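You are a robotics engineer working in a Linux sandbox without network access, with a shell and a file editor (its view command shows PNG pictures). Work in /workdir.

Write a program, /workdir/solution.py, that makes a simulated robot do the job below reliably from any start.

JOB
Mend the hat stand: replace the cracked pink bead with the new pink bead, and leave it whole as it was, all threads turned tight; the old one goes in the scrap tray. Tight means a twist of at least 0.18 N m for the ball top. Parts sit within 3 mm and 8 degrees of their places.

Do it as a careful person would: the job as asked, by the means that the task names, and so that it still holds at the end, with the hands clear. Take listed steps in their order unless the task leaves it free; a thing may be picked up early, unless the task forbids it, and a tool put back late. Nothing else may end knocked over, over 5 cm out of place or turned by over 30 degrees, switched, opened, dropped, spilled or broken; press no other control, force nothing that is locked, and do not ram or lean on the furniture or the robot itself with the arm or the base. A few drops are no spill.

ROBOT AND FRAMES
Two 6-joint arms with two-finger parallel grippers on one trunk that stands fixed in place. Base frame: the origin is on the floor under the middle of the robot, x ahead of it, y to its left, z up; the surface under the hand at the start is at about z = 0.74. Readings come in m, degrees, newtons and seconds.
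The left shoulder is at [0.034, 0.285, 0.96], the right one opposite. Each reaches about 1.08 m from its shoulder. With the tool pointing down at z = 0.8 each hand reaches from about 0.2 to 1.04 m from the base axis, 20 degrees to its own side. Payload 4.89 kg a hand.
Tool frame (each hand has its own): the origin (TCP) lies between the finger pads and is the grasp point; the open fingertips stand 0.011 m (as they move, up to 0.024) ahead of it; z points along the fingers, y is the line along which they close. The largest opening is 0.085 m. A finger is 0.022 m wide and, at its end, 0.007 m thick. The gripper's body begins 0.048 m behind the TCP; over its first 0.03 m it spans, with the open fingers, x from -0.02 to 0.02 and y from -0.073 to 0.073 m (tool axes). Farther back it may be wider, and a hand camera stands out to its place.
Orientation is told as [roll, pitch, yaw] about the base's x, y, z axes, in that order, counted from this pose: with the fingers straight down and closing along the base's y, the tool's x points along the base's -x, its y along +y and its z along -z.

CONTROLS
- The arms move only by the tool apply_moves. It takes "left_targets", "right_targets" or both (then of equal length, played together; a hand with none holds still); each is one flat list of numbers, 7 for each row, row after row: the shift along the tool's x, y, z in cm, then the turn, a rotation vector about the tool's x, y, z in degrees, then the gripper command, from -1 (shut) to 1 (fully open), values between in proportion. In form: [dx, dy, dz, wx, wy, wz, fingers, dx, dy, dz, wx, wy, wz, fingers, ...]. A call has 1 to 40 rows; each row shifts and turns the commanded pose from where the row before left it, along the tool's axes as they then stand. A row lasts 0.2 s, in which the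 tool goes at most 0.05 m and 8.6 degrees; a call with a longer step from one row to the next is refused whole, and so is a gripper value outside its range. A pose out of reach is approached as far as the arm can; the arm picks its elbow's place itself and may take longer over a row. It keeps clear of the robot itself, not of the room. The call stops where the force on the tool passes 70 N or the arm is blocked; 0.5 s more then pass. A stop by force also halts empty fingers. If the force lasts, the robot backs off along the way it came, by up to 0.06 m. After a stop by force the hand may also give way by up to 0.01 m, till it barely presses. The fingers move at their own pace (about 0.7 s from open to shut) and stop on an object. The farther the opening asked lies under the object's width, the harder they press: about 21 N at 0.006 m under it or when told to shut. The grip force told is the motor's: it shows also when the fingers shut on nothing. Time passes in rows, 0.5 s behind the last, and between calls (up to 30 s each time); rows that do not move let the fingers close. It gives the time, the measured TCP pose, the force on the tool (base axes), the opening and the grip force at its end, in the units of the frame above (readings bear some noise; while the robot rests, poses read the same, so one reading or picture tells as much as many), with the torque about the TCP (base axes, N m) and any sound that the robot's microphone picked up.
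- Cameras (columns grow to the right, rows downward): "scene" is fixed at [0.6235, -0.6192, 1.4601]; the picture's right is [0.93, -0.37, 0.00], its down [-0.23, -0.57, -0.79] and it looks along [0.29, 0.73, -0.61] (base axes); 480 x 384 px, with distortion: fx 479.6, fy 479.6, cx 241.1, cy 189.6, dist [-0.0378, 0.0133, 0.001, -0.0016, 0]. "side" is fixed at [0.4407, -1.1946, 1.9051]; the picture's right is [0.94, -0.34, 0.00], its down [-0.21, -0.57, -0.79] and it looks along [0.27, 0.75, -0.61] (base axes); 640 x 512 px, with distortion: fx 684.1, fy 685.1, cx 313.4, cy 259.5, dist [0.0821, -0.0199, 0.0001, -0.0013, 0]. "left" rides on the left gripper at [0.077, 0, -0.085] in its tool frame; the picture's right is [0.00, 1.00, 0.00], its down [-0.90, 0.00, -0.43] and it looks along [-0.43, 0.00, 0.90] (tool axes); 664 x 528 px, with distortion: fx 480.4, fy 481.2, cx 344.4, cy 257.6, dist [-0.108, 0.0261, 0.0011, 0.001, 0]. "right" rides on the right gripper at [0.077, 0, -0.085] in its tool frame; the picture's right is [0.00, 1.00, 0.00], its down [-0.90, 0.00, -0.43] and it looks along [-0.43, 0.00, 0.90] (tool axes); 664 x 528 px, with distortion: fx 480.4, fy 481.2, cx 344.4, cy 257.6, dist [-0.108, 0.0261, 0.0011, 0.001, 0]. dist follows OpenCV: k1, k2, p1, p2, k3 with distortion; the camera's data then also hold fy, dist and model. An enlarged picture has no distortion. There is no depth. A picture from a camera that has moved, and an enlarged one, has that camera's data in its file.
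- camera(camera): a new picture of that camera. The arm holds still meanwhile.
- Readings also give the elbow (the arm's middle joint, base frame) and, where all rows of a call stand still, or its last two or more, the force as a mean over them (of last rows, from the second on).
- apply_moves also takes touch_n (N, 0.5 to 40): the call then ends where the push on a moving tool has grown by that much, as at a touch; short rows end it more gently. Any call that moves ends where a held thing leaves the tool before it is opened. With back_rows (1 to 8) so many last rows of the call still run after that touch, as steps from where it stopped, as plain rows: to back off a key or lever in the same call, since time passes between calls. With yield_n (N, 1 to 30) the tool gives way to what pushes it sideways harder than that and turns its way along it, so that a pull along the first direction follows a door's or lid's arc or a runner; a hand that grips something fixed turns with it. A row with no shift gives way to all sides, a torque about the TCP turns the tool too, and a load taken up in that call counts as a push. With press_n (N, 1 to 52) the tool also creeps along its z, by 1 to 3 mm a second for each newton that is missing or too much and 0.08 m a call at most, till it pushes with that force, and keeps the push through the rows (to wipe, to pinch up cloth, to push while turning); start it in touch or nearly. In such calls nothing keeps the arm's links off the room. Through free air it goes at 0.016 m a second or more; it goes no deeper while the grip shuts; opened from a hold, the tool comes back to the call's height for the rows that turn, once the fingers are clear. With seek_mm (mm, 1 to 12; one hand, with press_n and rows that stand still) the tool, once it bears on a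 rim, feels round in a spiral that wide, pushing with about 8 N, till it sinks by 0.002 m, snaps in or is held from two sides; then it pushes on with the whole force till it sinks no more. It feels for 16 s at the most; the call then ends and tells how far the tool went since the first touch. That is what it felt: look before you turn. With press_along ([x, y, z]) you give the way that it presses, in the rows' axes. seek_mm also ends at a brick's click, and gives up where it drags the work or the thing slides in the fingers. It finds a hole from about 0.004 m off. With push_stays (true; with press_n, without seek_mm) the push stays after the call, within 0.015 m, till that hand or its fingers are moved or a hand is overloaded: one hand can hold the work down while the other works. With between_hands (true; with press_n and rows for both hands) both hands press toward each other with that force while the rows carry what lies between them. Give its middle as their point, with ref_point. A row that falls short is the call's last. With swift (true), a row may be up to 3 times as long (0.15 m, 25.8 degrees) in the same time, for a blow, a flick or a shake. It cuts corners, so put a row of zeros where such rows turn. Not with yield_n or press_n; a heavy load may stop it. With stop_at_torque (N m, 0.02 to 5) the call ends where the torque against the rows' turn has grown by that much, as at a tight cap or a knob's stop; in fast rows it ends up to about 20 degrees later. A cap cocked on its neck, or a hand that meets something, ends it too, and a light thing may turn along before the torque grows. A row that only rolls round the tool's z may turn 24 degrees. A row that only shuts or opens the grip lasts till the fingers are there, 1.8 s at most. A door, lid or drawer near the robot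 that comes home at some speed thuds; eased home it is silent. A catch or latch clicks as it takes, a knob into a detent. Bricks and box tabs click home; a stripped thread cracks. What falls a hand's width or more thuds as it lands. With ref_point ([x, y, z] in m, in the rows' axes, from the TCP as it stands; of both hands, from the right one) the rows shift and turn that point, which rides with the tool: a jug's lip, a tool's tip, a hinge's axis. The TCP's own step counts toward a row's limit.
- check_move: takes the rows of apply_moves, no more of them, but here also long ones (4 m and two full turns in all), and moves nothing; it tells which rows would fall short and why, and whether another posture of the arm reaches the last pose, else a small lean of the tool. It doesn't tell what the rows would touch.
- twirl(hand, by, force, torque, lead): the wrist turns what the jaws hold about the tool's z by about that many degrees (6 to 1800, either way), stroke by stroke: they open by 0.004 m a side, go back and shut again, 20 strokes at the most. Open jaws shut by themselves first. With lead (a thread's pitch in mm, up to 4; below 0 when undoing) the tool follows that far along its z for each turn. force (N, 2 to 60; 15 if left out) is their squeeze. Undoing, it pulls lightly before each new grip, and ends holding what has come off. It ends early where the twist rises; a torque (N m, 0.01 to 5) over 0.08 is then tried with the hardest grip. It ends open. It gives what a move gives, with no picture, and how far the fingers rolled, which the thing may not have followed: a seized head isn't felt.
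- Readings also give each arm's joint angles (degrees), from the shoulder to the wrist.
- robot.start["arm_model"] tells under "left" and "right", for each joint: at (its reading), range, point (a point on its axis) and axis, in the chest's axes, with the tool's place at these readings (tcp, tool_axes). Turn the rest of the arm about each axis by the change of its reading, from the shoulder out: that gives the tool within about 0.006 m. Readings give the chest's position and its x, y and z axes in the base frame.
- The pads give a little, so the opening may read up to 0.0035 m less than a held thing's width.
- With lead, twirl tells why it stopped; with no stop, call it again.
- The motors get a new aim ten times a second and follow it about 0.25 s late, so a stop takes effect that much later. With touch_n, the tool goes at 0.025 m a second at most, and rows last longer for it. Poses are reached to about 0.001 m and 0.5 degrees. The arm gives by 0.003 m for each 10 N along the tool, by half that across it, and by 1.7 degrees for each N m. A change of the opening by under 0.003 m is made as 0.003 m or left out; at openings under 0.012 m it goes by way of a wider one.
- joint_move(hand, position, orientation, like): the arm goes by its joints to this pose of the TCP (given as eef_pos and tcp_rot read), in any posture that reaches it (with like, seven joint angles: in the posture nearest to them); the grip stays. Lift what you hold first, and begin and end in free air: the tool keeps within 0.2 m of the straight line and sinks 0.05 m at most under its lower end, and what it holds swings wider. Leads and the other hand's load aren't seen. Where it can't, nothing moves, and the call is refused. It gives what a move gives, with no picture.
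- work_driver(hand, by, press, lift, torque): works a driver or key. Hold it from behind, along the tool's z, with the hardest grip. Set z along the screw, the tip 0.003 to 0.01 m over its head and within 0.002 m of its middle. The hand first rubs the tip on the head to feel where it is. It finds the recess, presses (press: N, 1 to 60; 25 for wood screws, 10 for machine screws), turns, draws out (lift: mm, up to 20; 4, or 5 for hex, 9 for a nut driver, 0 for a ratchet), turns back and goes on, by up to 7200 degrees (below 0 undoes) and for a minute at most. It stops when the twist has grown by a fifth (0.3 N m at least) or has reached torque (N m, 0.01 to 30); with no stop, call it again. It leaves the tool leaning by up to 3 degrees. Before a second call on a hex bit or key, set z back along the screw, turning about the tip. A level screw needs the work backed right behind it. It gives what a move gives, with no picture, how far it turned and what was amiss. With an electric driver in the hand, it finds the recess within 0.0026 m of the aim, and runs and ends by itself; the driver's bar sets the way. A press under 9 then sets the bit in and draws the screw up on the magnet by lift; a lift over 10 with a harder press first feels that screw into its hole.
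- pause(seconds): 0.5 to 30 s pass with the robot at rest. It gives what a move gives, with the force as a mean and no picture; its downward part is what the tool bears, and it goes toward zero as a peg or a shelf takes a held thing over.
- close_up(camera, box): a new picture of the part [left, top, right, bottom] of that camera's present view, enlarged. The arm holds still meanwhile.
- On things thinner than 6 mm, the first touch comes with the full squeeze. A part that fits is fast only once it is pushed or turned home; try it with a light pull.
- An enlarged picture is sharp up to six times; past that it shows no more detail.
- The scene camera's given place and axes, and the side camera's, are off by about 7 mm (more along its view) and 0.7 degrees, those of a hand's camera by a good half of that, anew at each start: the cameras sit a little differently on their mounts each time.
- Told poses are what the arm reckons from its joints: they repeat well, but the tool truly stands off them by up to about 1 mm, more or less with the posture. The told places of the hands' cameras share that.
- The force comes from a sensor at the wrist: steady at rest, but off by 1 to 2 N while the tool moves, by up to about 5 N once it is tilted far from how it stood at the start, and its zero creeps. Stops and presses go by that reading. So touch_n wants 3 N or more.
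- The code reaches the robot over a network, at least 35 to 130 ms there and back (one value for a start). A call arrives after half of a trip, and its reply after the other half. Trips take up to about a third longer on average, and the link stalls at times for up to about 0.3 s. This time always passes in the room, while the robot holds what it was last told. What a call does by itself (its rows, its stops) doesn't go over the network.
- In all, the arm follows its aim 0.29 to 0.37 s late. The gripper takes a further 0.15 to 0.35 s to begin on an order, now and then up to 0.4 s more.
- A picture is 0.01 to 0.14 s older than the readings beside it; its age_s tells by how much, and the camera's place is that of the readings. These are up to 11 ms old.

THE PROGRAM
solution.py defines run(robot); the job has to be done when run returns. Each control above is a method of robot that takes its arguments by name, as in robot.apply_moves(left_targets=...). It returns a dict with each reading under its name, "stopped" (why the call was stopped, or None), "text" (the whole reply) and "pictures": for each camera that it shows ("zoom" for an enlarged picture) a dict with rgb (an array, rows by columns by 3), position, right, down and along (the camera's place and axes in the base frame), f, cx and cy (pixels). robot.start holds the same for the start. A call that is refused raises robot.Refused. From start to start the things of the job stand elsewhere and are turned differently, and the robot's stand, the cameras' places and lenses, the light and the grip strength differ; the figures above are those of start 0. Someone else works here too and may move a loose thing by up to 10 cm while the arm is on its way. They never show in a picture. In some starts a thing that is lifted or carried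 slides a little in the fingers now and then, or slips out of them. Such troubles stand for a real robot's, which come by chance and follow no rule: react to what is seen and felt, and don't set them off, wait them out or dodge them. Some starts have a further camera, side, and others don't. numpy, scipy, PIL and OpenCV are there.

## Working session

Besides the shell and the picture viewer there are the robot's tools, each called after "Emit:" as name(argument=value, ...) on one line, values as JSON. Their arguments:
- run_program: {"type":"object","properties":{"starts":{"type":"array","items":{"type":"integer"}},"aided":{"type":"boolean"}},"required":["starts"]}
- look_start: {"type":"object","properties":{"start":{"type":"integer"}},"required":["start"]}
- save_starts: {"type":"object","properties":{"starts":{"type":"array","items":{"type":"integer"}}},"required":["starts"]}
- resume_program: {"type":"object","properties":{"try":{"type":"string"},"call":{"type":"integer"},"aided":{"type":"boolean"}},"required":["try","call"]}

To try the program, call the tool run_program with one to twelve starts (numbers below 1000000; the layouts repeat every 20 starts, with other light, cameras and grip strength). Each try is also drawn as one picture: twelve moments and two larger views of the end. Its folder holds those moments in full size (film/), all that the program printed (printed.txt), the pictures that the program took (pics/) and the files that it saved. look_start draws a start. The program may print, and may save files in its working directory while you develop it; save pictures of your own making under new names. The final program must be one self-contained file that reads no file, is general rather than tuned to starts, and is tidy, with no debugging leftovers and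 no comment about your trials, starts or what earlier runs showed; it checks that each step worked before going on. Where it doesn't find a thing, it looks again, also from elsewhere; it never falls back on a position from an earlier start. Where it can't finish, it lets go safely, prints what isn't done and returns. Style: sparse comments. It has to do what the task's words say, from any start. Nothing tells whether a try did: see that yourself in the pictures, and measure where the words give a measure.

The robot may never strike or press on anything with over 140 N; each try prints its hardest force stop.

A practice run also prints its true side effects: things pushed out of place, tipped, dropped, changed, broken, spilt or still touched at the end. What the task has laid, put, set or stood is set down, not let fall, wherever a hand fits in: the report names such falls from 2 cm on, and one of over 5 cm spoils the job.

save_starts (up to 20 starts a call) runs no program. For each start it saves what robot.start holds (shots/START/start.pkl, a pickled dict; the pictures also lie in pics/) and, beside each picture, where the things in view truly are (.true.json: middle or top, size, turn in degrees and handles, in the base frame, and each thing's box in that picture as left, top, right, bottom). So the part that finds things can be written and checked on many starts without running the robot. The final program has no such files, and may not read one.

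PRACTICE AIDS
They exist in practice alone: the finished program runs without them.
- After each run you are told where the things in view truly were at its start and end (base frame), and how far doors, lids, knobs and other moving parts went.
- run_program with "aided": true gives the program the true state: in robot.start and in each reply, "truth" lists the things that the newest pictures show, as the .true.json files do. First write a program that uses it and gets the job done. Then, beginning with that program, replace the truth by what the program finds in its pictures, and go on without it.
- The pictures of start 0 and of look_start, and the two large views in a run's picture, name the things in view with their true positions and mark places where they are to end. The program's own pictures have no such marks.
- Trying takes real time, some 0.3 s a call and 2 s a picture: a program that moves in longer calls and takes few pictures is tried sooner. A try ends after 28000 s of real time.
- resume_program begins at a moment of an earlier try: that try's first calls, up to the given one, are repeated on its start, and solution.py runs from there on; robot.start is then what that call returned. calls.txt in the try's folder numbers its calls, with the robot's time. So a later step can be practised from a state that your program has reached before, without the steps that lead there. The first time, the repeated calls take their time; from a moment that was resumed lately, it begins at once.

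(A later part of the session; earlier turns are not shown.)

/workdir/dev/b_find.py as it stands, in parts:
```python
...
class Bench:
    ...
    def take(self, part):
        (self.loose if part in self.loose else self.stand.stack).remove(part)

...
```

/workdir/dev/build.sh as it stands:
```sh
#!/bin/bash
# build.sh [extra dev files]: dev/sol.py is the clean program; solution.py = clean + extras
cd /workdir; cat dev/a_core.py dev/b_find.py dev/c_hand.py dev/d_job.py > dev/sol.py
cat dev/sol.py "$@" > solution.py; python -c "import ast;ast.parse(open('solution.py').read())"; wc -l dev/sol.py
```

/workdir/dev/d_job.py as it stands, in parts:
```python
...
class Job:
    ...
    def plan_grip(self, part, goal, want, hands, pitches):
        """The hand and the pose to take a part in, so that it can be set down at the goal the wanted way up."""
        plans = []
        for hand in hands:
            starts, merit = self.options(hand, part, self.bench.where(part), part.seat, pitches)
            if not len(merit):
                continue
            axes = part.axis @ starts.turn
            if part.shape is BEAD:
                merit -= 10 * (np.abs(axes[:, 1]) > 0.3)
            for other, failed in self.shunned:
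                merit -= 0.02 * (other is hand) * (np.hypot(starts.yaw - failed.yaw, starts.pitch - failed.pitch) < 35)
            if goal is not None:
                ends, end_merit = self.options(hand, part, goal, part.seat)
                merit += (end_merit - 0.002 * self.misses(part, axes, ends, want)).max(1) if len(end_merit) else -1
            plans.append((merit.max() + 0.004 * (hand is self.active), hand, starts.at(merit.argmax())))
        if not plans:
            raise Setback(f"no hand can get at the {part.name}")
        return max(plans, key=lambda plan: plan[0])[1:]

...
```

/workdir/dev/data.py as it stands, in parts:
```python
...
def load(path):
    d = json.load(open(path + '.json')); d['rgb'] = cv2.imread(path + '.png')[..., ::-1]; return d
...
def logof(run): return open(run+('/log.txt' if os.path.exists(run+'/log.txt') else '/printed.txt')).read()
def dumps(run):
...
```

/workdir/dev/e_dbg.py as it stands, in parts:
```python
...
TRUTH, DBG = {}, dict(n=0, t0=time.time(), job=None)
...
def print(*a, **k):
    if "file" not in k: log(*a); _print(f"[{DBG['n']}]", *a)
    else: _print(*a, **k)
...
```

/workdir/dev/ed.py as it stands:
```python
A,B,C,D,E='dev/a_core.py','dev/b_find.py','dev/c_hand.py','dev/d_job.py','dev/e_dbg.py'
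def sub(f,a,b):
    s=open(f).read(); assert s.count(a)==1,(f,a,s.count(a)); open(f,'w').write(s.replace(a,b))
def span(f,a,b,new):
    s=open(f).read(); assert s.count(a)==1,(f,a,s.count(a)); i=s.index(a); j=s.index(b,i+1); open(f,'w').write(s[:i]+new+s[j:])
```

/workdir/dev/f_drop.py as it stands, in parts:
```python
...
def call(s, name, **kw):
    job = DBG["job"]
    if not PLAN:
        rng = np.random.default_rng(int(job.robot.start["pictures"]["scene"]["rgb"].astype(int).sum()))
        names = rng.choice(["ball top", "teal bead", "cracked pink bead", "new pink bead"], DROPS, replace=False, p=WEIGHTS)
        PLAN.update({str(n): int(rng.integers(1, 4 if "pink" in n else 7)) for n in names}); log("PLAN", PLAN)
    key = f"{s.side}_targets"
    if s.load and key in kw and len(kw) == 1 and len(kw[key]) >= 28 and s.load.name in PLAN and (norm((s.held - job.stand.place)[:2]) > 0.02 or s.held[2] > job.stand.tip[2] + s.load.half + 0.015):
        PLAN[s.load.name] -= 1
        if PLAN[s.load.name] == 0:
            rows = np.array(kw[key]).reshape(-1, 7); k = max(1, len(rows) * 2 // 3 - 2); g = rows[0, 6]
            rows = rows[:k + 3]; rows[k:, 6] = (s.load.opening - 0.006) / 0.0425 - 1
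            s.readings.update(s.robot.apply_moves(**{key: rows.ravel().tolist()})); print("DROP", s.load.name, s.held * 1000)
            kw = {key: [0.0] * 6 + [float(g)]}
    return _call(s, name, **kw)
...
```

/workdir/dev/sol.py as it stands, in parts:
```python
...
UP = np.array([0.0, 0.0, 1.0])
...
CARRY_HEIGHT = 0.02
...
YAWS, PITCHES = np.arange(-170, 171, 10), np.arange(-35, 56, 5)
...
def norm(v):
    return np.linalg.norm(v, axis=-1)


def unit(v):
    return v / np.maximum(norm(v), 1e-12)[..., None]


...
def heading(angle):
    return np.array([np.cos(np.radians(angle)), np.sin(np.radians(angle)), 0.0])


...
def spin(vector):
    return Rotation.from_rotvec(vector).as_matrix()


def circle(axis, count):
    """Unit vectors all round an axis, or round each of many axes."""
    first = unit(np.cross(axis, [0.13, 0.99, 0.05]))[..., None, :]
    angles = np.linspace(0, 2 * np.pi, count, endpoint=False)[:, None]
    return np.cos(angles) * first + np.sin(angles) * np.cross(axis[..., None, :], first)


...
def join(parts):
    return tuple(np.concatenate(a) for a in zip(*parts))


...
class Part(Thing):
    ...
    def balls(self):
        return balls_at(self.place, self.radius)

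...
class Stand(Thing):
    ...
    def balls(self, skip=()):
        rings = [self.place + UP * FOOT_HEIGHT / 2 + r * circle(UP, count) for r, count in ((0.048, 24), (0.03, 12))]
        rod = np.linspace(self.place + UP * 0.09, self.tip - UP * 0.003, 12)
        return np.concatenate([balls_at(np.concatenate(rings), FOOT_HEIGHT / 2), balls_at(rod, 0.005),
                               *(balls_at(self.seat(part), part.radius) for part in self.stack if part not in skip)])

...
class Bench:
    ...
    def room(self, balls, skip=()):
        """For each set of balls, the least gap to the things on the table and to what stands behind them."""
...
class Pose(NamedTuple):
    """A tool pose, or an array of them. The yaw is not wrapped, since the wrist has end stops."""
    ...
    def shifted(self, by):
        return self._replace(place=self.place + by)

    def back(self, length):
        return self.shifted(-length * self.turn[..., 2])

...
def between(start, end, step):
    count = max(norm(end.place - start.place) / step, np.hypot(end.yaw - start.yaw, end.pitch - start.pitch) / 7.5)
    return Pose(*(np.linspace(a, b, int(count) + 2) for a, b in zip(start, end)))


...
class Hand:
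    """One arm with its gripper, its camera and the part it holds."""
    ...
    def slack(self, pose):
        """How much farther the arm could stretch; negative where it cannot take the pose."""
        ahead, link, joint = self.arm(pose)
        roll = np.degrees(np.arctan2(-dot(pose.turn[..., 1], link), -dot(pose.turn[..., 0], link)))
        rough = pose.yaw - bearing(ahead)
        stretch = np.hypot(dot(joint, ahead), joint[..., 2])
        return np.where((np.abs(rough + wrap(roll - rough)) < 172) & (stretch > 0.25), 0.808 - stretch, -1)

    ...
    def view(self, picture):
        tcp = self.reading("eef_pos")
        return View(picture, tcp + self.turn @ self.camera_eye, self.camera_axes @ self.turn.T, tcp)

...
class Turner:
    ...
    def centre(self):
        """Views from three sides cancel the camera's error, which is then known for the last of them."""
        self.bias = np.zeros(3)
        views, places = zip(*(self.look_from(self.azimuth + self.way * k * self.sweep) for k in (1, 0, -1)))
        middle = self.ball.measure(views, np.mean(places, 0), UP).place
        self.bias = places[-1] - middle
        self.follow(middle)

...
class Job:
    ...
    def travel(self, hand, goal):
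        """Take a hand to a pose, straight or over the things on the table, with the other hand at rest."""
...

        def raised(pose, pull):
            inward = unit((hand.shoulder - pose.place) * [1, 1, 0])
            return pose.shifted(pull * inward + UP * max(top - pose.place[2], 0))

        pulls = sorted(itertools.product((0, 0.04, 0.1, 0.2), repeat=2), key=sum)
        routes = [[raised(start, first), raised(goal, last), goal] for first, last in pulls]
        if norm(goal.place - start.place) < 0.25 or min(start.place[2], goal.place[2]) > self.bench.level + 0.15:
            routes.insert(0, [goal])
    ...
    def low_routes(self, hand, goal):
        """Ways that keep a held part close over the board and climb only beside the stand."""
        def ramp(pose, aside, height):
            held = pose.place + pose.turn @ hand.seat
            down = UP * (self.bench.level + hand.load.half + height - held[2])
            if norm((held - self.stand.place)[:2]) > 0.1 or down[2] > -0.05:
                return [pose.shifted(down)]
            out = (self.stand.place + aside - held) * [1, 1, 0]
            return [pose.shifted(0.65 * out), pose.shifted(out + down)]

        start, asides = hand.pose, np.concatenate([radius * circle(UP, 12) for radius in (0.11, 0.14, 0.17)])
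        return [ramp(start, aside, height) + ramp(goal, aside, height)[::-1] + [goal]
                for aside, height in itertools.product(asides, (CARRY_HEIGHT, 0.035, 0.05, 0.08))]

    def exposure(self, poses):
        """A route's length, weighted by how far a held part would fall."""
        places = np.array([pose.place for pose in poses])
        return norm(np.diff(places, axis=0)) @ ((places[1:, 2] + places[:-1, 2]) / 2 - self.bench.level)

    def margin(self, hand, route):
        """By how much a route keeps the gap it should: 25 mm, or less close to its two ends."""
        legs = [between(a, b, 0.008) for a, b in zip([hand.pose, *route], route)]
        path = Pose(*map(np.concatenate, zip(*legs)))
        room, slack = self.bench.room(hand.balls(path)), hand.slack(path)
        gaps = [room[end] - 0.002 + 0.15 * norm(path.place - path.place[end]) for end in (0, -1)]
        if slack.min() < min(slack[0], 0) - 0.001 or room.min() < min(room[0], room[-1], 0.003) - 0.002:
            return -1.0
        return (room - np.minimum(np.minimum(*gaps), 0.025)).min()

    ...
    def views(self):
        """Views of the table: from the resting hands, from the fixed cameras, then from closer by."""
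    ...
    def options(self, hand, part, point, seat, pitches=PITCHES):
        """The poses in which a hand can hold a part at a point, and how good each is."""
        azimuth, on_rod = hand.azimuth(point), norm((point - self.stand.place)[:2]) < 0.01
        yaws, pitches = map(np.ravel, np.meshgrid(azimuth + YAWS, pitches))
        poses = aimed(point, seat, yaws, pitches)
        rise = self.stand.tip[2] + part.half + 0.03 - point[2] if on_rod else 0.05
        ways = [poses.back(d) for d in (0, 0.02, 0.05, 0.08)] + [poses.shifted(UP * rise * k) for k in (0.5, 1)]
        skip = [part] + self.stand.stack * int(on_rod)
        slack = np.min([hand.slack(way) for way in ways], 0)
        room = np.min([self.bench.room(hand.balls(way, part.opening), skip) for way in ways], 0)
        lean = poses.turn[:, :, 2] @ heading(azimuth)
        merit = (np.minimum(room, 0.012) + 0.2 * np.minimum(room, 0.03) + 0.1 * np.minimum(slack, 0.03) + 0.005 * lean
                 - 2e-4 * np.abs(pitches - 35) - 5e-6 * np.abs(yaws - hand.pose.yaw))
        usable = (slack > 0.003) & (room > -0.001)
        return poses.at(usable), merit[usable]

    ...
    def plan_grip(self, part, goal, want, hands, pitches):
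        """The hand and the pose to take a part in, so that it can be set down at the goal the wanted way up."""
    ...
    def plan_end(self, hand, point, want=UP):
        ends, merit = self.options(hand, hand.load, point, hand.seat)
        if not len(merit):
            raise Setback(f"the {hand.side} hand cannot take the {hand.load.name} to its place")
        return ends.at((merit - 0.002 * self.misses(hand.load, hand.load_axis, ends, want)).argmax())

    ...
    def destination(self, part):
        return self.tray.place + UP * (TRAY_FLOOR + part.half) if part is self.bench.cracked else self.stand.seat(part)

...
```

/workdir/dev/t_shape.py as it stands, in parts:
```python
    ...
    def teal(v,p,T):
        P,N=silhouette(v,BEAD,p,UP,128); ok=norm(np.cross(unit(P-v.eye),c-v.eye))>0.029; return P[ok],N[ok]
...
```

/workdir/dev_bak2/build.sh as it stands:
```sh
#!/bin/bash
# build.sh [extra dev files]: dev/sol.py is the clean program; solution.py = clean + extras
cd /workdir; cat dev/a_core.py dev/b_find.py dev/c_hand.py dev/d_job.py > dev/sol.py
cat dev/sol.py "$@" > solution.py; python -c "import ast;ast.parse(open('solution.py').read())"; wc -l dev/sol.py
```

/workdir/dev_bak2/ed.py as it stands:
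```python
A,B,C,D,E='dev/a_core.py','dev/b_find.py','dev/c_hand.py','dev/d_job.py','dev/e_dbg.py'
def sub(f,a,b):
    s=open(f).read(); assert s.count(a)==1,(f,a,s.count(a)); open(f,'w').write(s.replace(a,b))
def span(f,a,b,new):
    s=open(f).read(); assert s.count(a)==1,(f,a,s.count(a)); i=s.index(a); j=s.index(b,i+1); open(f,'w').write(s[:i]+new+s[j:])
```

View /workdir/my/a.png

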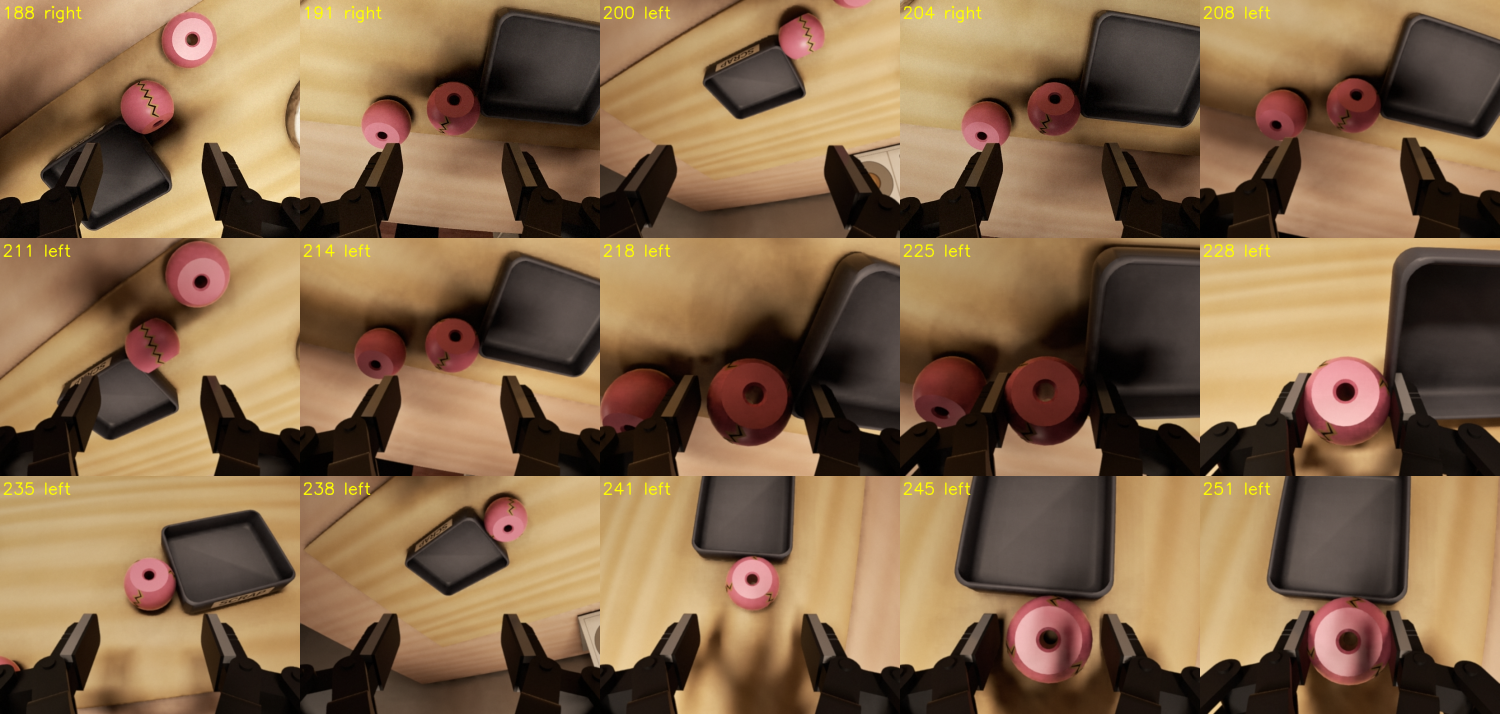

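```bash
cd /workdir; cat > dev/fake.py <<'EOF'
from data import *
import sol
class FakeHand(Hand):
    _pose=None
    @property
    def pose(s): return s._pose
    @property
    def turn(s): return s._pose.turn if s._pose else Hand.turn.fget(s)
    def reading(s,name):
        if name=='eef_pos' and s._pose: return s._pose.place
        if name=='width': return np.array(2*s.load.radius if s.load else s.opening)
        return Hand.reading(s,name)
    def move(s,*route,**k): s.last=[s._pose,*route]; s._pose=route[-1]
    def settle(s,*a): pass
def job(k):
    st=pickle.load(open(f'shots/{k}/start.pkl','rb')); sol.Hand=FakeHand
    j=Job(type('R',(),dict(start=st,Refused=KeyError))()); T={}
    for f in glob.glob(f'shots/{k}/pics/*.true.json'):
        tr=json.load(open(f)); tr=tr if isinstance(tr,list) else tr.get('things',tr); T.update({o['name']:o for o in tr})
    b=j.bench; b.level=0.7485; b.level_known=True
    b.stand.place=np.r_[T['ball top']['centre'][:2],b.level]; b.tray.place=np.r_[T['scrap']['top'][:2],b.level]; b.tray.axis=heading(T['scrap']['yaw']); b.new.place=np.array(T['pink bead']['centre'])
    for t in b.things: t.lost=False
    for h in j.hands: h._pose=h.rest
    return j
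EOF
cat > /tmp/t.py <<'EOF'
import sys; sys.path.insert(0,'dev')
from fake import *
def why(j,h,goal):
    M=[]; m0=Job.margin
    def margin(s,hand,route):
        legs=[between(a,b,0.008) for a,b in zip([hand.pose,*route],route)]; path=Pose(*map(np.concatenate,zip(*legs)))
        r=m0(s,hand,route); M.append((r,s.bench.room(hand.balls(path)).min(),hand.slack(path).min())); return r
    Job.margin=margin
    try: j.travel(h,goal); print('ok',len(M),M[-1])
    except Setback as e: M=np.array(M); print(e,len(M),'best room',M[:,1].max(),'best slack',M[:,2].max(),M[M[:,2].argmax()])
    Job.margin=m0
j=job(12); b=j.bench; h=j.hands[0]; b.stand.stack=b.stand.stack[:2]+[b.new]; b.loose=[b.teal,b.ball]
b.teal.place=np.array([.848,-.110,.767]); b.ball.place=np.array([.697,.123,.775]); b.teal.lost=b.ball.lost=False
h.opening=b.teal.opening; h._pose=Pose(np.array([.7515,-.0035,.866]),148,35).back(0.08); why(j,h,Pose(np.array([.8444,-.1095,.7739]),-186,35).back(0.08))
j=job(1); b=j.bench; h=j.hands[0]; b.stand.stack=b.stand.stack[:2]; b.stand.place[:2]=.881,.167; b.tray.place[:2]=.8464,-.1567; b.tray.axis=unit(np.array([-.19,.98,0]))
h.opening=0.032; h._pose=Pose(np.array([.820,-.076,.793]),105,35); h.load=b.cracked; h.seat=b.cracked.seat; h.load_axis=UP@h.turn
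g=j.plan_end(h,b.tray.place+UP*.022); print(g); why(j,h,g.shifted(UP*0.037))
EOF
python /tmp/t.py
```

```text
the left hand finds no clear way 17 best room 0.018158412450957517 best slack 0.06570667507101702 [-0.02  0.    0.07]
Pose(place=array([ 0.84, -0.16,  0.78]), yaw=np.float64(-198.36387521717364), pitch=np.int64(35))
the left hand finds no clear way 161 best room 0.005891435688387025 best slack -0.070170512315611 [-1.    0.01 -0.07]
```

```bash
cd /workdir; cat > /tmp/e1.py <<'EOF'
import sys; sys.path.insert(0,'dev')
from ed import *
sub(D,'''        def raised(pose, pull):
            inward = unit((hand.shoulder - pose.place) * [1, 1, 0])
            return pose.shifted(pull * inward + UP * max(top - pose.place[2], 0))

        pulls = sorted(itertools.product((0, 0.04, 0.1, 0.2), repeat=2), key=sum)
        routes = [[raised(start, first), raised(goal, last), goal] for first, last in pulls]
''','''        def raised(pose, pull, upright):
            inward = unit((hand.shoulder - pose.place) * [1, 1, 0])
            above = pose.shifted(pull * inward + UP * max(top - pose.place[2], 0))
            return [above] + [above._replace(pitch=0.0)] * upright

        pulls = sorted(itertools.product((0, 0.04, 0.1, 0.2), repeat=2), key=sum)
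        routes = [raised(start, first, upright) + raised(goal, last, upright)[::-1] + [goal]
                  for upright, (first, last) in itertools.product((False, True), pulls)]
''')
sub(D,'''        room = np.min([self.bench.room(hand.balls(way, part.opening), skip) for way in ways], 0)
''','''        bodies = [hand.balls(way, part.opening) for way in ways] + [hand.balls(poses, 2 * part.radius)]
        room = np.min([self.bench.room(balls, skip) for balls in bodies], 0)
''')
EOF
python /tmp/e1.py; dev/build.sh dev/e_dbg.py; python /tmp/t.py; cat > /tmp/t2.py <<'EOF'
import sys; sys.path.insert(0,'dev')
from fake import *
j=job(1); b=j.bench; b.stand.stack=b.stand.stack[:2]; b.stand.place[:2]=.881,.167; b.tray.place[:2]=.819,-.081; b.tray.axis=unit(np.array([-.11,.99,0]))
c=b.cracked; c.place=np.array([.7742,-.006,.772]); c.axis=unit(np.array([.85,.11,.52])); c.lost=False; b.loose.append(c)
for h in j.hands:
    P,m=j.options(h,c,c.place,c.seat); ax=np.abs((c.axis@P.turn)[:,1]); print(h.side,len(m),sorted(set(np.round(P.yaw).astype(int).tolist())),(ax<0.3).sum())
print(j.plan_grip(c,j.destination(c),UP,j.hands,PITCHES))
EOF
python /tmp/t2.py
```

```text
1527 dev/sol.py
ok 33 (np.float64(-0.020193836397591966), np.float64(0.0048061636024080345), np.float64(0.11535567162343163))
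Pose(place=array([ 0.84, -0.16,  0.78]), yaw=np.float64(-198.36387521717364), pitch=np.int64(35))
ok 149 (np.float64(0.002), np.float64(0.005891435688387025), np.float64(0.0009636940646284842))
left 184 [-112, -102, -92, -82, -72, -62, -52, -42, -32, 78, 88, 98, 108, 118, 128, 138, 148] 0
right 225 [-109, -99, -89, -79, -69, -59, -49, -39, -29, 81, 91, 101, 111, 121, 131, 141] 0
(<fake.FakeHand object at 0x7f33a2bbc830>, Pose(place=array([ 0.77, -0.01,  0.78]), yaw=np.float64(148.44750087970755), pitch=np.int64(15)))
```

```bash
cd /workdir; sed -i 's/merit -= 10 \* (np.abs(axes\[:, 1\]) > 0.3)/merit -= 10 * (np.abs(axes[:, 1]) > 0.6)/' dev/d_job.py; grep -h "stroke\|centre\|comes_off" runs/014_start61/log.txt | cut -c1-150 | head -24; awk -F'[[ ]' '$2>=28 && $2<=140' runs/014_start61/log.txt | grep spot | cut -c1-150; for s in 60 61 68 76; do echo == $s; grep -B3 -A8 "slipped" runs/014_start$s/log.txt | grep "route\|slipped\|put \|spot" | cut -c1-220; done
```

```text
[32 t=38 r=42]   centre left 0 150 [871.  158.6 936. ] bias [-1.4 -0.7 -1. ]  err[-0.  -0.4 -1. ] tilt0
[41 t=51 r=68]   stroke 18@4 stop=False yaw-132 lift0.06 push12.2 T0.03 F[-1.7  1.4 11.9] [-95.0, -112.0]
[44 t=57 r=96]   stroke 282@24 stop=False yaw150 lift1.04 push4.1 T0.01 F[-1.3  2.9  3.8] [-173.0, -112.0]
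[53 t=73 r=143]   stroke 300@24 stop=False yaw150 lift3.04 push4.7 T0.03 F[ 2.7 -0.6  4.4] [127.0, -106.0]
[63 t=90 r=199]   stroke 300@24 stop=False yaw150 lift4.18 push4.5 T0.01 F[ 2.  -2.4  4.6] [67.0, -106.0]
[76 t=110 r=260]   stroke 300@24 stop=False yaw150 lift5.18 push4.7 T0.02 F[ 2.6 -2.1  4.4] [7.0, -103.0]
[85 t=126 r=308]   stroke 300@24 stop=False yaw150 lift5.95 push2.2 T0.02 F[ 0.7 -2.   1.6] [-53.0, -103.0]
[97 t=144 r=353]   stroke 300@24 stop=False yaw150 lift7.15 push4.0 T0.02 F[ 1.3 -2.9  3.9] [-113.0, -102.0]
[110 t=164 r=404]   stroke 300@24 stop=False yaw150 lift7.36 push1.2 T0.02 F[1.5 2.8 1.2] [-175.0, -89.0]
[121 t=181 r=455]   stroke 300@24 stop=False yaw150 lift8.87 push3.9 T0.02 F[-0.7 -2.7  2.9] [125.0, -89.0]
[123 t=184 r=471]   comes_off True 0.1
[470 t=783 r=1223]   stroke 300@8 stop=False yaw-150 lift6.96 push3.4 T0.02 F[0.9 0.1 2.8] [47.0, -89.0]
[473 t=788 r=1237]   comes_off False -0.8
[483 t=799 r=1248]   centre left 0 150 [880.8 160.9 942.7] bias [-0.   0.3 -0.3]  err[-0.2 -0.1 -0.3] tilt0
[491 t=812 r=1276]   stroke 300@24 stop=False yaw-150 lift5.67 push6.4 T0.03 F[1.2 0.7 5.7] [107.0, -89.0]
[503 t=832 r=1312]   stroke 300@24 stop=False yaw-150 lift4.85 push4.1 T0.04 F[-0.3 -1.2  3.6] [167.0, -90.0]
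[515 t=852 r=1351]   stroke 300@24 stop=False yaw-150 lift3.58 push3.2 T0.02 F[1.9 2.  3.1] [-133.0, -91.0]
[524 t=870 r=1394]   stroke 300@24 stop=False yaw-150 lift2.75 push5.7 T0.03 F[ 0.2 -0.1  5.2] [-73.0, -91.0]
[536 t=890 r=1433]   stroke 300@24 stop=False yaw-150 lift1.50 push3.4 T0.03 F[ 0.  -0.8  3. ] [-13.0, -91.0]
[552 t=918 r=1493]   stroke 300@8 stop=False yaw-150 lift0.47 push7.1 T0.03 F[0.2 0.3 6.7] [47.0, -91.0]
[561 t=933 r=1525]   stroke 300@8 stop=True yaw85 lift0.07 push1.4 T0.11 F[ 0.4 -0.5  0.3] [-18.0, -91.0]
[569 t=943 r=1544]   stroke 4@2 stop=False yaw146 lift0.05 push10.8 T0.18 F[-1.6  0.  10. ] [-21.0, -91.0]
[570 t=945 r=1548]   stroke 4@2 stop=False yaw142 lift0.04 push9.7 T0.22 F[-0.9 -0.1  8.9] [-25.0, -91.0]
[572 t=948 r=1555]   stroke 4@2 stop=False yaw138 lift0.03 push11.8 T0.26 F[-1.8  0.  11. ] [-29.0, -91.0]
[29 t=34 r=38]     spot ball top tool[ 0.9  0.  -0.5] at[871.1 158.4 935.8] s0.80 tilt0.0 err[ 0.1 -0.6 -1.2] tilt0 w0.0692 F[-0.2  0.7  0.1]
[32 t=38 r=42]     spot ball top tool[-2.6 -0.3  0.2] at[869.6 158.  935. ] s0.77 tilt0.0 err[-1.4 -1.  -2. ] tilt0 w0.0692 F[0.  0.1 0.3]
[49 t=65 r=106]     spot ball top tool[ 0.2  0.2 -0.1] at[871.  158.4 937. ] s0.83 tilt0.0 err[ 0.  -0.6 -1. ] tilt0 w0.0696 F[-0.1  0.2 -0.4]
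[58 t=81 r=157]     spot ball top tool[1.5 0.4 1.1] at[874.  159.4 938.2] s0.73 tilt0.0 err[ 0.  -0.6 -0.8] tilt0 w0.0696 F[ 0.2  0.2 -0.2]
[68 t=97 r=213]     spot ball top tool[-1.4  0.1  1.5] at[874.4 159.3 939.2] s0.73 tilt0.0 err[ 0.4 -0.7 -0.8] tilt0 w0.0688 F[ 0.2  0.1 -0.5]
[81 t=118 r=274]     spot ball top tool[ 0.9 -0.4  1.3] at[876.7 160.6 940. ] s0.88 tilt0.0 err[-0.3 -0.4 -1. ] tilt0 w0.0696 F[-1.   0.4  0.1]
[90 t=133 r=318]     spot ball top tool[-1.1 -0.2  0.4] at[877.  160.9 941.2] s0.77 tilt0.0 err[-0.  -0.1 -0.8] tilt0 w0.0696 F[-0.2 -0.3  0. ]
[103 t=153 r=365]     spot ball top tool[-1.7 -0.1  1.7] at[877.3 160.4 941.4] s0.89 tilt0.0 err[-0.7 -0.6 -1.6] tilt0 w0.0696 F[-0.4  0.6  0.4]
[115 t=171 r=415]     spot ball top tool[ 3.5 -4.4  0.8] at[880.1 166.4 942.9] s0.78 tilt0.0 err[ 0.1 -0.6 -1.1] tilt0 w0.0688 F[-0.1 -0.1 -1. ]
[126 t=187 r=476]     spot ball top tool[-3.1  0.2  1.7] at[878.5 169.1 958.8] s0.73 tilt0.0 err[-1.5  1.1 -1.2] tilt1 w0.0533 F[-0.6  0.2 -0.5]
[129 t=193 r=484]     spot ball top tool[-1.5 -0.1  1.2] at[853.6 304.9 795. ] s0.70 tilt0.5 err[-0.4 -0.1 -1. ] tilt0 w0.0533 F[-0.1  0.5 -0.9]
== 60
[192 t=287 r=468]     spot new pink bead tool[-1.3 -0.7  8.3] at[862.6 187.8 767.8] s0.95 tilt0.5 err[-0.4  0.8  0.8] tilt0 w0.0605 F[-0.1 -0.8  0.5]
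[198 t=294 r=476]     spot new pink bead tool[-0.6 -0.1  8. ] at[862.6 188.1 786.3] s0.86 tilt0.7 err[-0.4  0.1  1.3] tilt0 w0.0435 F[ 0.2 -0.9  0. ]
[198 t=294 r=477]   route [858.6 187.8 793.2] y-177 p34 [858.6 187.8 823.1] y-177 p34 [743.3  88.7 823.1] y-185 p35 [756.7  85.7 941.3] y-185 p35 [781.8  80.1 941.3] y-185 p35
[199 t=295 r=479] Setback: the new pink bead slipped out of the fingers
[205 t=309 r=493]   put new pink bead [789.6 259.4 772.4] s0.90 ax[-0.47, 0.88, -0.04]  err[-0.4  1.4  2.4] tilt90
[208 t=318 r=502]   put new pink bead [789.6 258.4 769.9] s0.99 ax[-0.96, 0.27, 0.0]  err[-0.4  0.4 -0.1] tilt90
== 61
[176 t=267 r=584]     spot cracked pink bead tool[-0.7  0.1  9.2] at[881.5 166.4 952.2] s0.79 tilt0.6 err[ 0.5 -0.6  1.2] tilt0 w0.0448 F[ 0.4  1.4 -1.1]
[176 t=267 r=584]   route [876.8 166.3 960.1] y-178 p35 [866.6  95.7 960.1] y-178 p35 [861.   57.7 854.3] y-178 p35 [813.9 -80.2 854.3] y-175 p35 [813.9 -80.2 815.3] y-175 p35
[177 t=270 r=590] Setback: the cracked pink bead slipped out of the fingers
[182 t=282 r=601]   put cracked pink bead [776.1  -1.5 774.2] s0.91 ax[0.86, 0.12, 0.5]  err[2.1 3.5 2.2] tilt121
[185 t=288 r=606]   put scrap tray [816.2 -81.2 748.4] s0.96 ax[-0.12, 0.99, 0.0]  err[-2.8 -1.2] tilt0
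[362 t=591 r=975]     spot ball top tool[-0.1 -0.8  1.6] at[851.5 304.5 774.1] s0.75 tilt0.0 err[ 0.5 -0.5 -0.9] tilt0 w0.0696 F[ 0.3 -0.7  0.2]
[370 t=600 r=986]     spot ball top tool[-0.4 -0.   0.4] at[851.6 303.9 793.9] s0.75 tilt0.0 err[ 0.6 -0.1 -0.1] tilt0 w0.0544 F[ 1.   0.1 -1.7]
[370 t=600 r=986]   route [852.  304.  794.3] y-169 p-0 [852.  304.  854.4] y-169 p-0 [827.  295.5 854.4] y142 p0 [837.5 256.7 963. ] y142 p0 [857.1 184.7 963. ] y142 p0
[371 t=602 r=988] Setback: the ball top slipped out of the fingers
[376 t=613 r=997]   put ball top [850.9 305.  777.8] s0.91 ax[0.0, -0.0, 1.0]  err[-0.1  2.   2.8] tilt0
[379 t=623 r=1004]   put ball top [850.8 302.3 775. ] s1.00 ax[-0.0, 0.0, 1.0]  err[-0.2 -0.7  0. ] tilt0
[386 t=636 r=1033]   put ball top [851.2 303.6 774. ] s0.89 ax[-0.0, -0.0, 1.0]  err[ 0.2  0.6 -1. ] tilt0
== 68
[234 t=358 r=594]     spot teal bead tool[-1.1 -0.4  8.4] at[825.8 301.5 768.7] s0.95 tilt0.7 err[-0.2  1.5  1.7] tilt0 w0.0601 F[ 1.5 -0.8  0.8]
[242 t=366 r=605]     spot teal bead tool[-1.9 -0.1  7.8] at[825.3 301.  786.2] s0.82 tilt0.9 err[0.3 1.  1.2] tilt1 w0.0433 F[ 0.6 -0.4  0.3]
[242 t=366 r=605]   route [822.4 301.2 793.7] y171 p35 [822.4 301.2 854.4] y171 p35 [759.6 117.4 854.4] y154 p35 [767.9 104.9 942.5] y154 p35 [783.4  81.8 942.5] y154 p35
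[243 t=368 r=608] Setback: the teal bead slipped out of the fingers
[248 t=381 r=618]   put teal bead [677.  214.3 756.6] s0.87 ax[-0.0, 0.0, 1.0]  err[ 1.   1.3 -1.4] tilt0
[251 t=390 r=627]   put teal bead [675.3 213.6 759.9] s0.88 ax[0.0, 0.0, 1.0]  err[-0.7  0.6  1.9] tilt0
== 76
[251 t=372 r=574]     spot ball top tool[-1.1  0.4  1.2] at[877.9 331.4 774.7] s0.80 tilt0.0 err[-0.1 -0.6 -0.3] tilt0 w0.0688 F[0.  0.5 0.3]
[256 t=377 r=583]     spot ball top tool[0.3 0.2 0.1] at[878.  330.8 793.8] s0.78 tilt0.1 err[ 0.  -1.2 -0.2] tilt0 w0.0544 F[ 0.2  0.5 -1.2]
[256 t=377 r=583]   route [877.7 330.9 793.9] y-167 p0 [877.7 330.9 854.4] y-167 p0 [854.3 320.6 854.4] y144 p0 [864.6 281.5 963.1] y144 p0 [883.8 209.  963.1] y144 p0
[257 t=382 r=589] Setback: the ball top slipped out of the fingers
[262 t=392 r=597]   put ball top [865. 325. 774.] s0.94 ax[-0.0, -0.0, 1.0]  err[-4. -2. -1.] tilt0
[265 t=401 r=605]   put ball top [869.5 326.4 775.8] s0.98 ax[-0.0, -0.0, 1.0]  err[ 0.5 -0.6  0.8] tilt0
[268 t=409 r=618]   put ball top [869.8 326.9 773.7] s0.78 ax[-0.0, -0.0, 1.0]  err[ 0.8 -0.1 -1.3] tilt0
```

```bash
cd /workdir; cat > /tmp/t.py <<'EOF'
import sys; sys.path.insert(0,'dev')
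from data import *
f=lambda s:np.array(re.findall(r'-?\d+\.?\d*',s),float)
out=[]
for run in sorted(glob.glob('runs/01[1-4]*')):
    L=logof(run).split('\n')
    for i,l in enumerate(L):
        m=re.search(r'centre (\w+) (-?\d+) (\d+) \[(.*?)\] bias \[(.*?)\]\s+err\[(.*?)\]',l)
        if not m or m[2]!='0': continue
        mid,bias,err=f(m[4]),f(m[5]),f(m[6]); three=[f(re.search(r'at\[(.*?)\]',x)[1])-mid for x in L[i-3:i]]
        rel=[]
        for x in L[i+1:]:
            if 'comes_off True' in x or '==' in x: break
            if 'spot ball' in x and 'err' in x: rel.append(f(re.search(r'err\[(.*?)\]',x)[1]))
        if len(rel)<4: continue
        true=np.median(rel,0)-err; way=1 if 'lift0.0' in ''.join(L[i+1:i+3]) else -1
        rot=[spin(UP*np.radians(-way*150*(2-k)))@t for k,t in enumerate(three)]
        out.append([norm((true-e)[:2]) for e in (bias,np.mean(rot,0),np.median(rot,0),0*bias,0.5*bias)]+[np.sqrt(np.mean(norm((rel-np.median(rel,0))[:,:2])**2))])
out=np.array(out); print(len(out),'last, mean, median, none, half, scatter'); print(out.mean(0),out.max(0))
EOF
python /tmp/t.py
```

```text
44 last, mean, median, none, half, scatter
[0.43 0.4  0.4  0.42 0.41 0.37] [1.49 0.87 0.88 0.94 0.83 0.56]
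```

```bash
cd /workdir; cat > dev/t13.py <<'EOF'
from fake import *
f=lambda s:np.array(re.findall(r'-?\d+\.?\d*',s),float)
E=[]; t0=time.time()
for run in sorted(glob.glob('runs/014*')):
    D=[(d,b) for d,v,b in dumps(run)]; j=job(int(run.split('start')[1])%20); side=name=None
    for l in logof(run).split('\n'):
        m=re.search(r'  plan (.*) (left|right)',l)
        if m: name,side=m[1],m[2]
        m=re.search(r'centre (left|right)',l)
        if m: name,side='ball top',m[1]
        if ' route ' not in l: continue
        P=[Pose(f(a)/1000,float(y),float(p)) for a,y,p in re.findall(r'\[([^\[\]]*)\] y(-?\d+) p(-?\d+)',l)]
        if norm(P[0].place-P[-1].place)<0.11: continue
        n=int(l[1:].split()[0]); d,b=[x for x in D if x[0]['n']<=n][-1]; b=__import__('copy').deepcopy(b)
        part={p.name:p for p in b.stand.stack+b.loose}[name]; b.take(part); j.bench=b; j.stand=b.stand; j.tray=b.tray
        h=j.hands[side=='right']; j.active=h; h._pose=P[0]; h.load=part; h.seat=part.seat; h.opening=2*part.radius-0.014
        try: j.travel(h,P[-1])
        except Setback as e: print(run,n,e); continue
        z=[round((p.place[2]+(p.turn@h.seat)[2]-b.level-part.half)*1000) for p in h.last]
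        E.append((j.exposure(P),j.exposure(h.last)))
        if len(sys.argv)>1: print(run[-2:],n,name,np.round(np.array(E[-1])*1000),z)
print(len(E),np.mean(E,0)*1000,time.time()-t0)
EOF
cat > /tmp/e1.py <<'EOF'
import sys; sys.path.insert(0,'dev')
from ed import *
sub(D,'''        self.bias = places[-1] - middle
''','''        self.bias = np.mean([view.axes @ (place - middle) for view, place in zip(views, places)], 0) @ views[-1].axes
''')
sub(D,"Views from three sides cancel the camera's error, which is then known for the last of them.","Views from three sides cancel the camera's error, and so tell how large it is.")
sub(D,'''        start, asides = hand.pose, np.concatenate([radius * circle(UP, 12) for radius in (0.11, 0.14, 0.17)])
        return [ramp(start, aside, height) + ramp(goal, aside, height)[::-1] + [goal]
                for aside, height in itertools.product(asides, (CARRY_HEIGHT, 0.035, 0.05, 0.08))]
''','''        start, asides = hand.pose, np.concatenate([radius * circle(UP, 12) for radius in (0.11, 0.14, 0.17, 0.2)])
        heights = list(itertools.product((CARRY_HEIGHT, 0.045, 0.075), repeat=2))
        return [ramp(start, aside, first) + ramp(goal, aside, last)[::-1] + [goal]
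                for aside, (first, last) in itertools.product(asides, heights)]
''')
sub(D,"the gap it should: 25 mm, or less","the gap it should: 20 mm, or less")
sub(D,"np.minimum(np.minimum(*gaps), 0.025)","np.minimum(np.minimum(*gaps), 0.02)")
EOF
python /tmp/e1.py; dev/build.sh dev/e_dbg.py; python dev/t13.py v
```

```text
1528 dev/sol.py
60 124 ball top [54. 49.] [201, 201, 75, 45, 35]
60 146 teal bead [63. 62.] [186, 186, 75, 75, 20]
60 175 cracked pink bead [45. 41.] [186, 186, 75, 45, 41]
60 198 new pink bead [34. 24.] [20, 168]
60 274 teal bead [54. 53.] [20, 75, 75, 168, 168]
60 305 ball top [41. 41.] [20, 20, 20, 190, 190]
61 126 ball top [41. 38.] [188, 188, 75, 20, 23]
61 148 teal bead [53. 50.] [186, 186, 75, 45, 20]
61 176 cracked pink bead [52. 46.] [187, 187, 75, 45, 42]
61 279 cracked pink bead [27. 17.] [20, 20, 75, 41]
61 337 teal bead [49. 48.] [20, 75, 75, 168, 168]
61 370 ball top [42. 40.] [20, 20, 75, 189, 189]
61 457 ball top [42. 39.] [20, 20, 75, 189, 189]
63 244 ball top [39. 39.] [187, 187, 75, 20, 21]
63 267 teal bead [61. 60.] [186, 186, 75, 75, 21]
63 295 cracked pink bead [117.  74.] [186, 212, 211, 211, 212, 41]
63 319 new pink bead [55. 53.] [20, 75, 75, 169, 169]
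63 352 teal bead [44. 40.] [20, 45, 75, 168, 168]
63 385 ball top [60. 47.] [20, 20, 20, 195, 195]
65 125 ball top [43. 40.] [187, 187, 75, 20, 21]
65 150 teal bead [51. 44.] [186, 186, 75, 20, 21]
65 175 cracked pink bead [43. 40.] [186, 186, 75, 45, 42]
65 231 teal bead [43. 40.] [20, 20, 75, 168, 168]
65 264 ball top [40. 39.] [20, 20, 45, 189, 189]
68 129 ball top [40. 40.] [187, 187, 75, 20, 21]
68 154 teal bead [53. 52.] [187, 187, 75, 75, 21]
68 185 cracked pink bead [51. 46.] [191, 191, 75, 45, 45]
68 209 new pink bead [45. 38.] [20, 20, 75, 168, 168]
68 242 teal bead [44. 41.] [20, 45, 75, 168, 168]
68 293 ball top [42. 39.] [20, 20, 75, 189, 189]
72 132 ball top [40. 38.] [186, 186, 45, 20, 19]
72 157 teal bead [64. 64.] [186, 212, 212, 21]
72 184 cracked pink bead [44. 41.] [186, 186, 75, 45, 41]
72 209 new pink bead [42. 38.] [21, 20, 45, 169, 169]
72 243 teal bead [77. 66.] [20, 212, 212, 168]
72 274 ball top [42. 41.] [20, 45, 75, 189, 189]
76 122 ball top [42. 39.] [187, 187, 75, 20, 21]
76 147 teal bead [53. 50.] [186, 186, 75, 45, 20]
76 175 cracked pink bead [50. 45.] [186, 186, 75, 45, 42]
76 196 new pink bead [73. 58.] [20, 75, 75, 168, 168]
76 226 teal bead [50. 48.] [20, 75, 75, 168, 168]
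76 256 ball top [42. 40.] [20, 20, 75, 189, 189]
76 346 ball top [42. 40.] [19, 20, 75, 189, 189]
78 137 ball top [44. 41.] [194, 194, 75, 20, 19]
78 159 teal bead [60. 60.] [186, 212, 212, 21]
78 184 cracked pink bead [53. 47.] [187, 187, 75, 45, 41]
78 241 teal bead [41. 37.] [20, 20, 75, 168, 168]
78 268 ball top [46. 43.] [20, 75, 75, 189, 189]
48 [49.44 44.92] 8.569834470748901
```

```bash
cd /workdir; python - <<'EOF'
import sys; sys.path.insert(0,'dev')
from ed import *
sub('dev/f_drop.py',"k = max(1, len(rows) * 2 // 3 - 2)","k = int(np.random.default_rng(DBG['n']).integers(1, max(2, len(rows) - 3)))")
sub('dev/f_drop.py','int(rng.integers(1, 4 if "pink" in n else 7))','int(rng.integers(1, 2 if "cracked" in n else 3))')
sub('dev/f_drop.py','len(kw[key]) >= 28','len(kw[key]) >= 70')
EOF
dev/build.sh dev/e_dbg.py dev/f_drop.py
```

```text
1528 dev/sol.py
```

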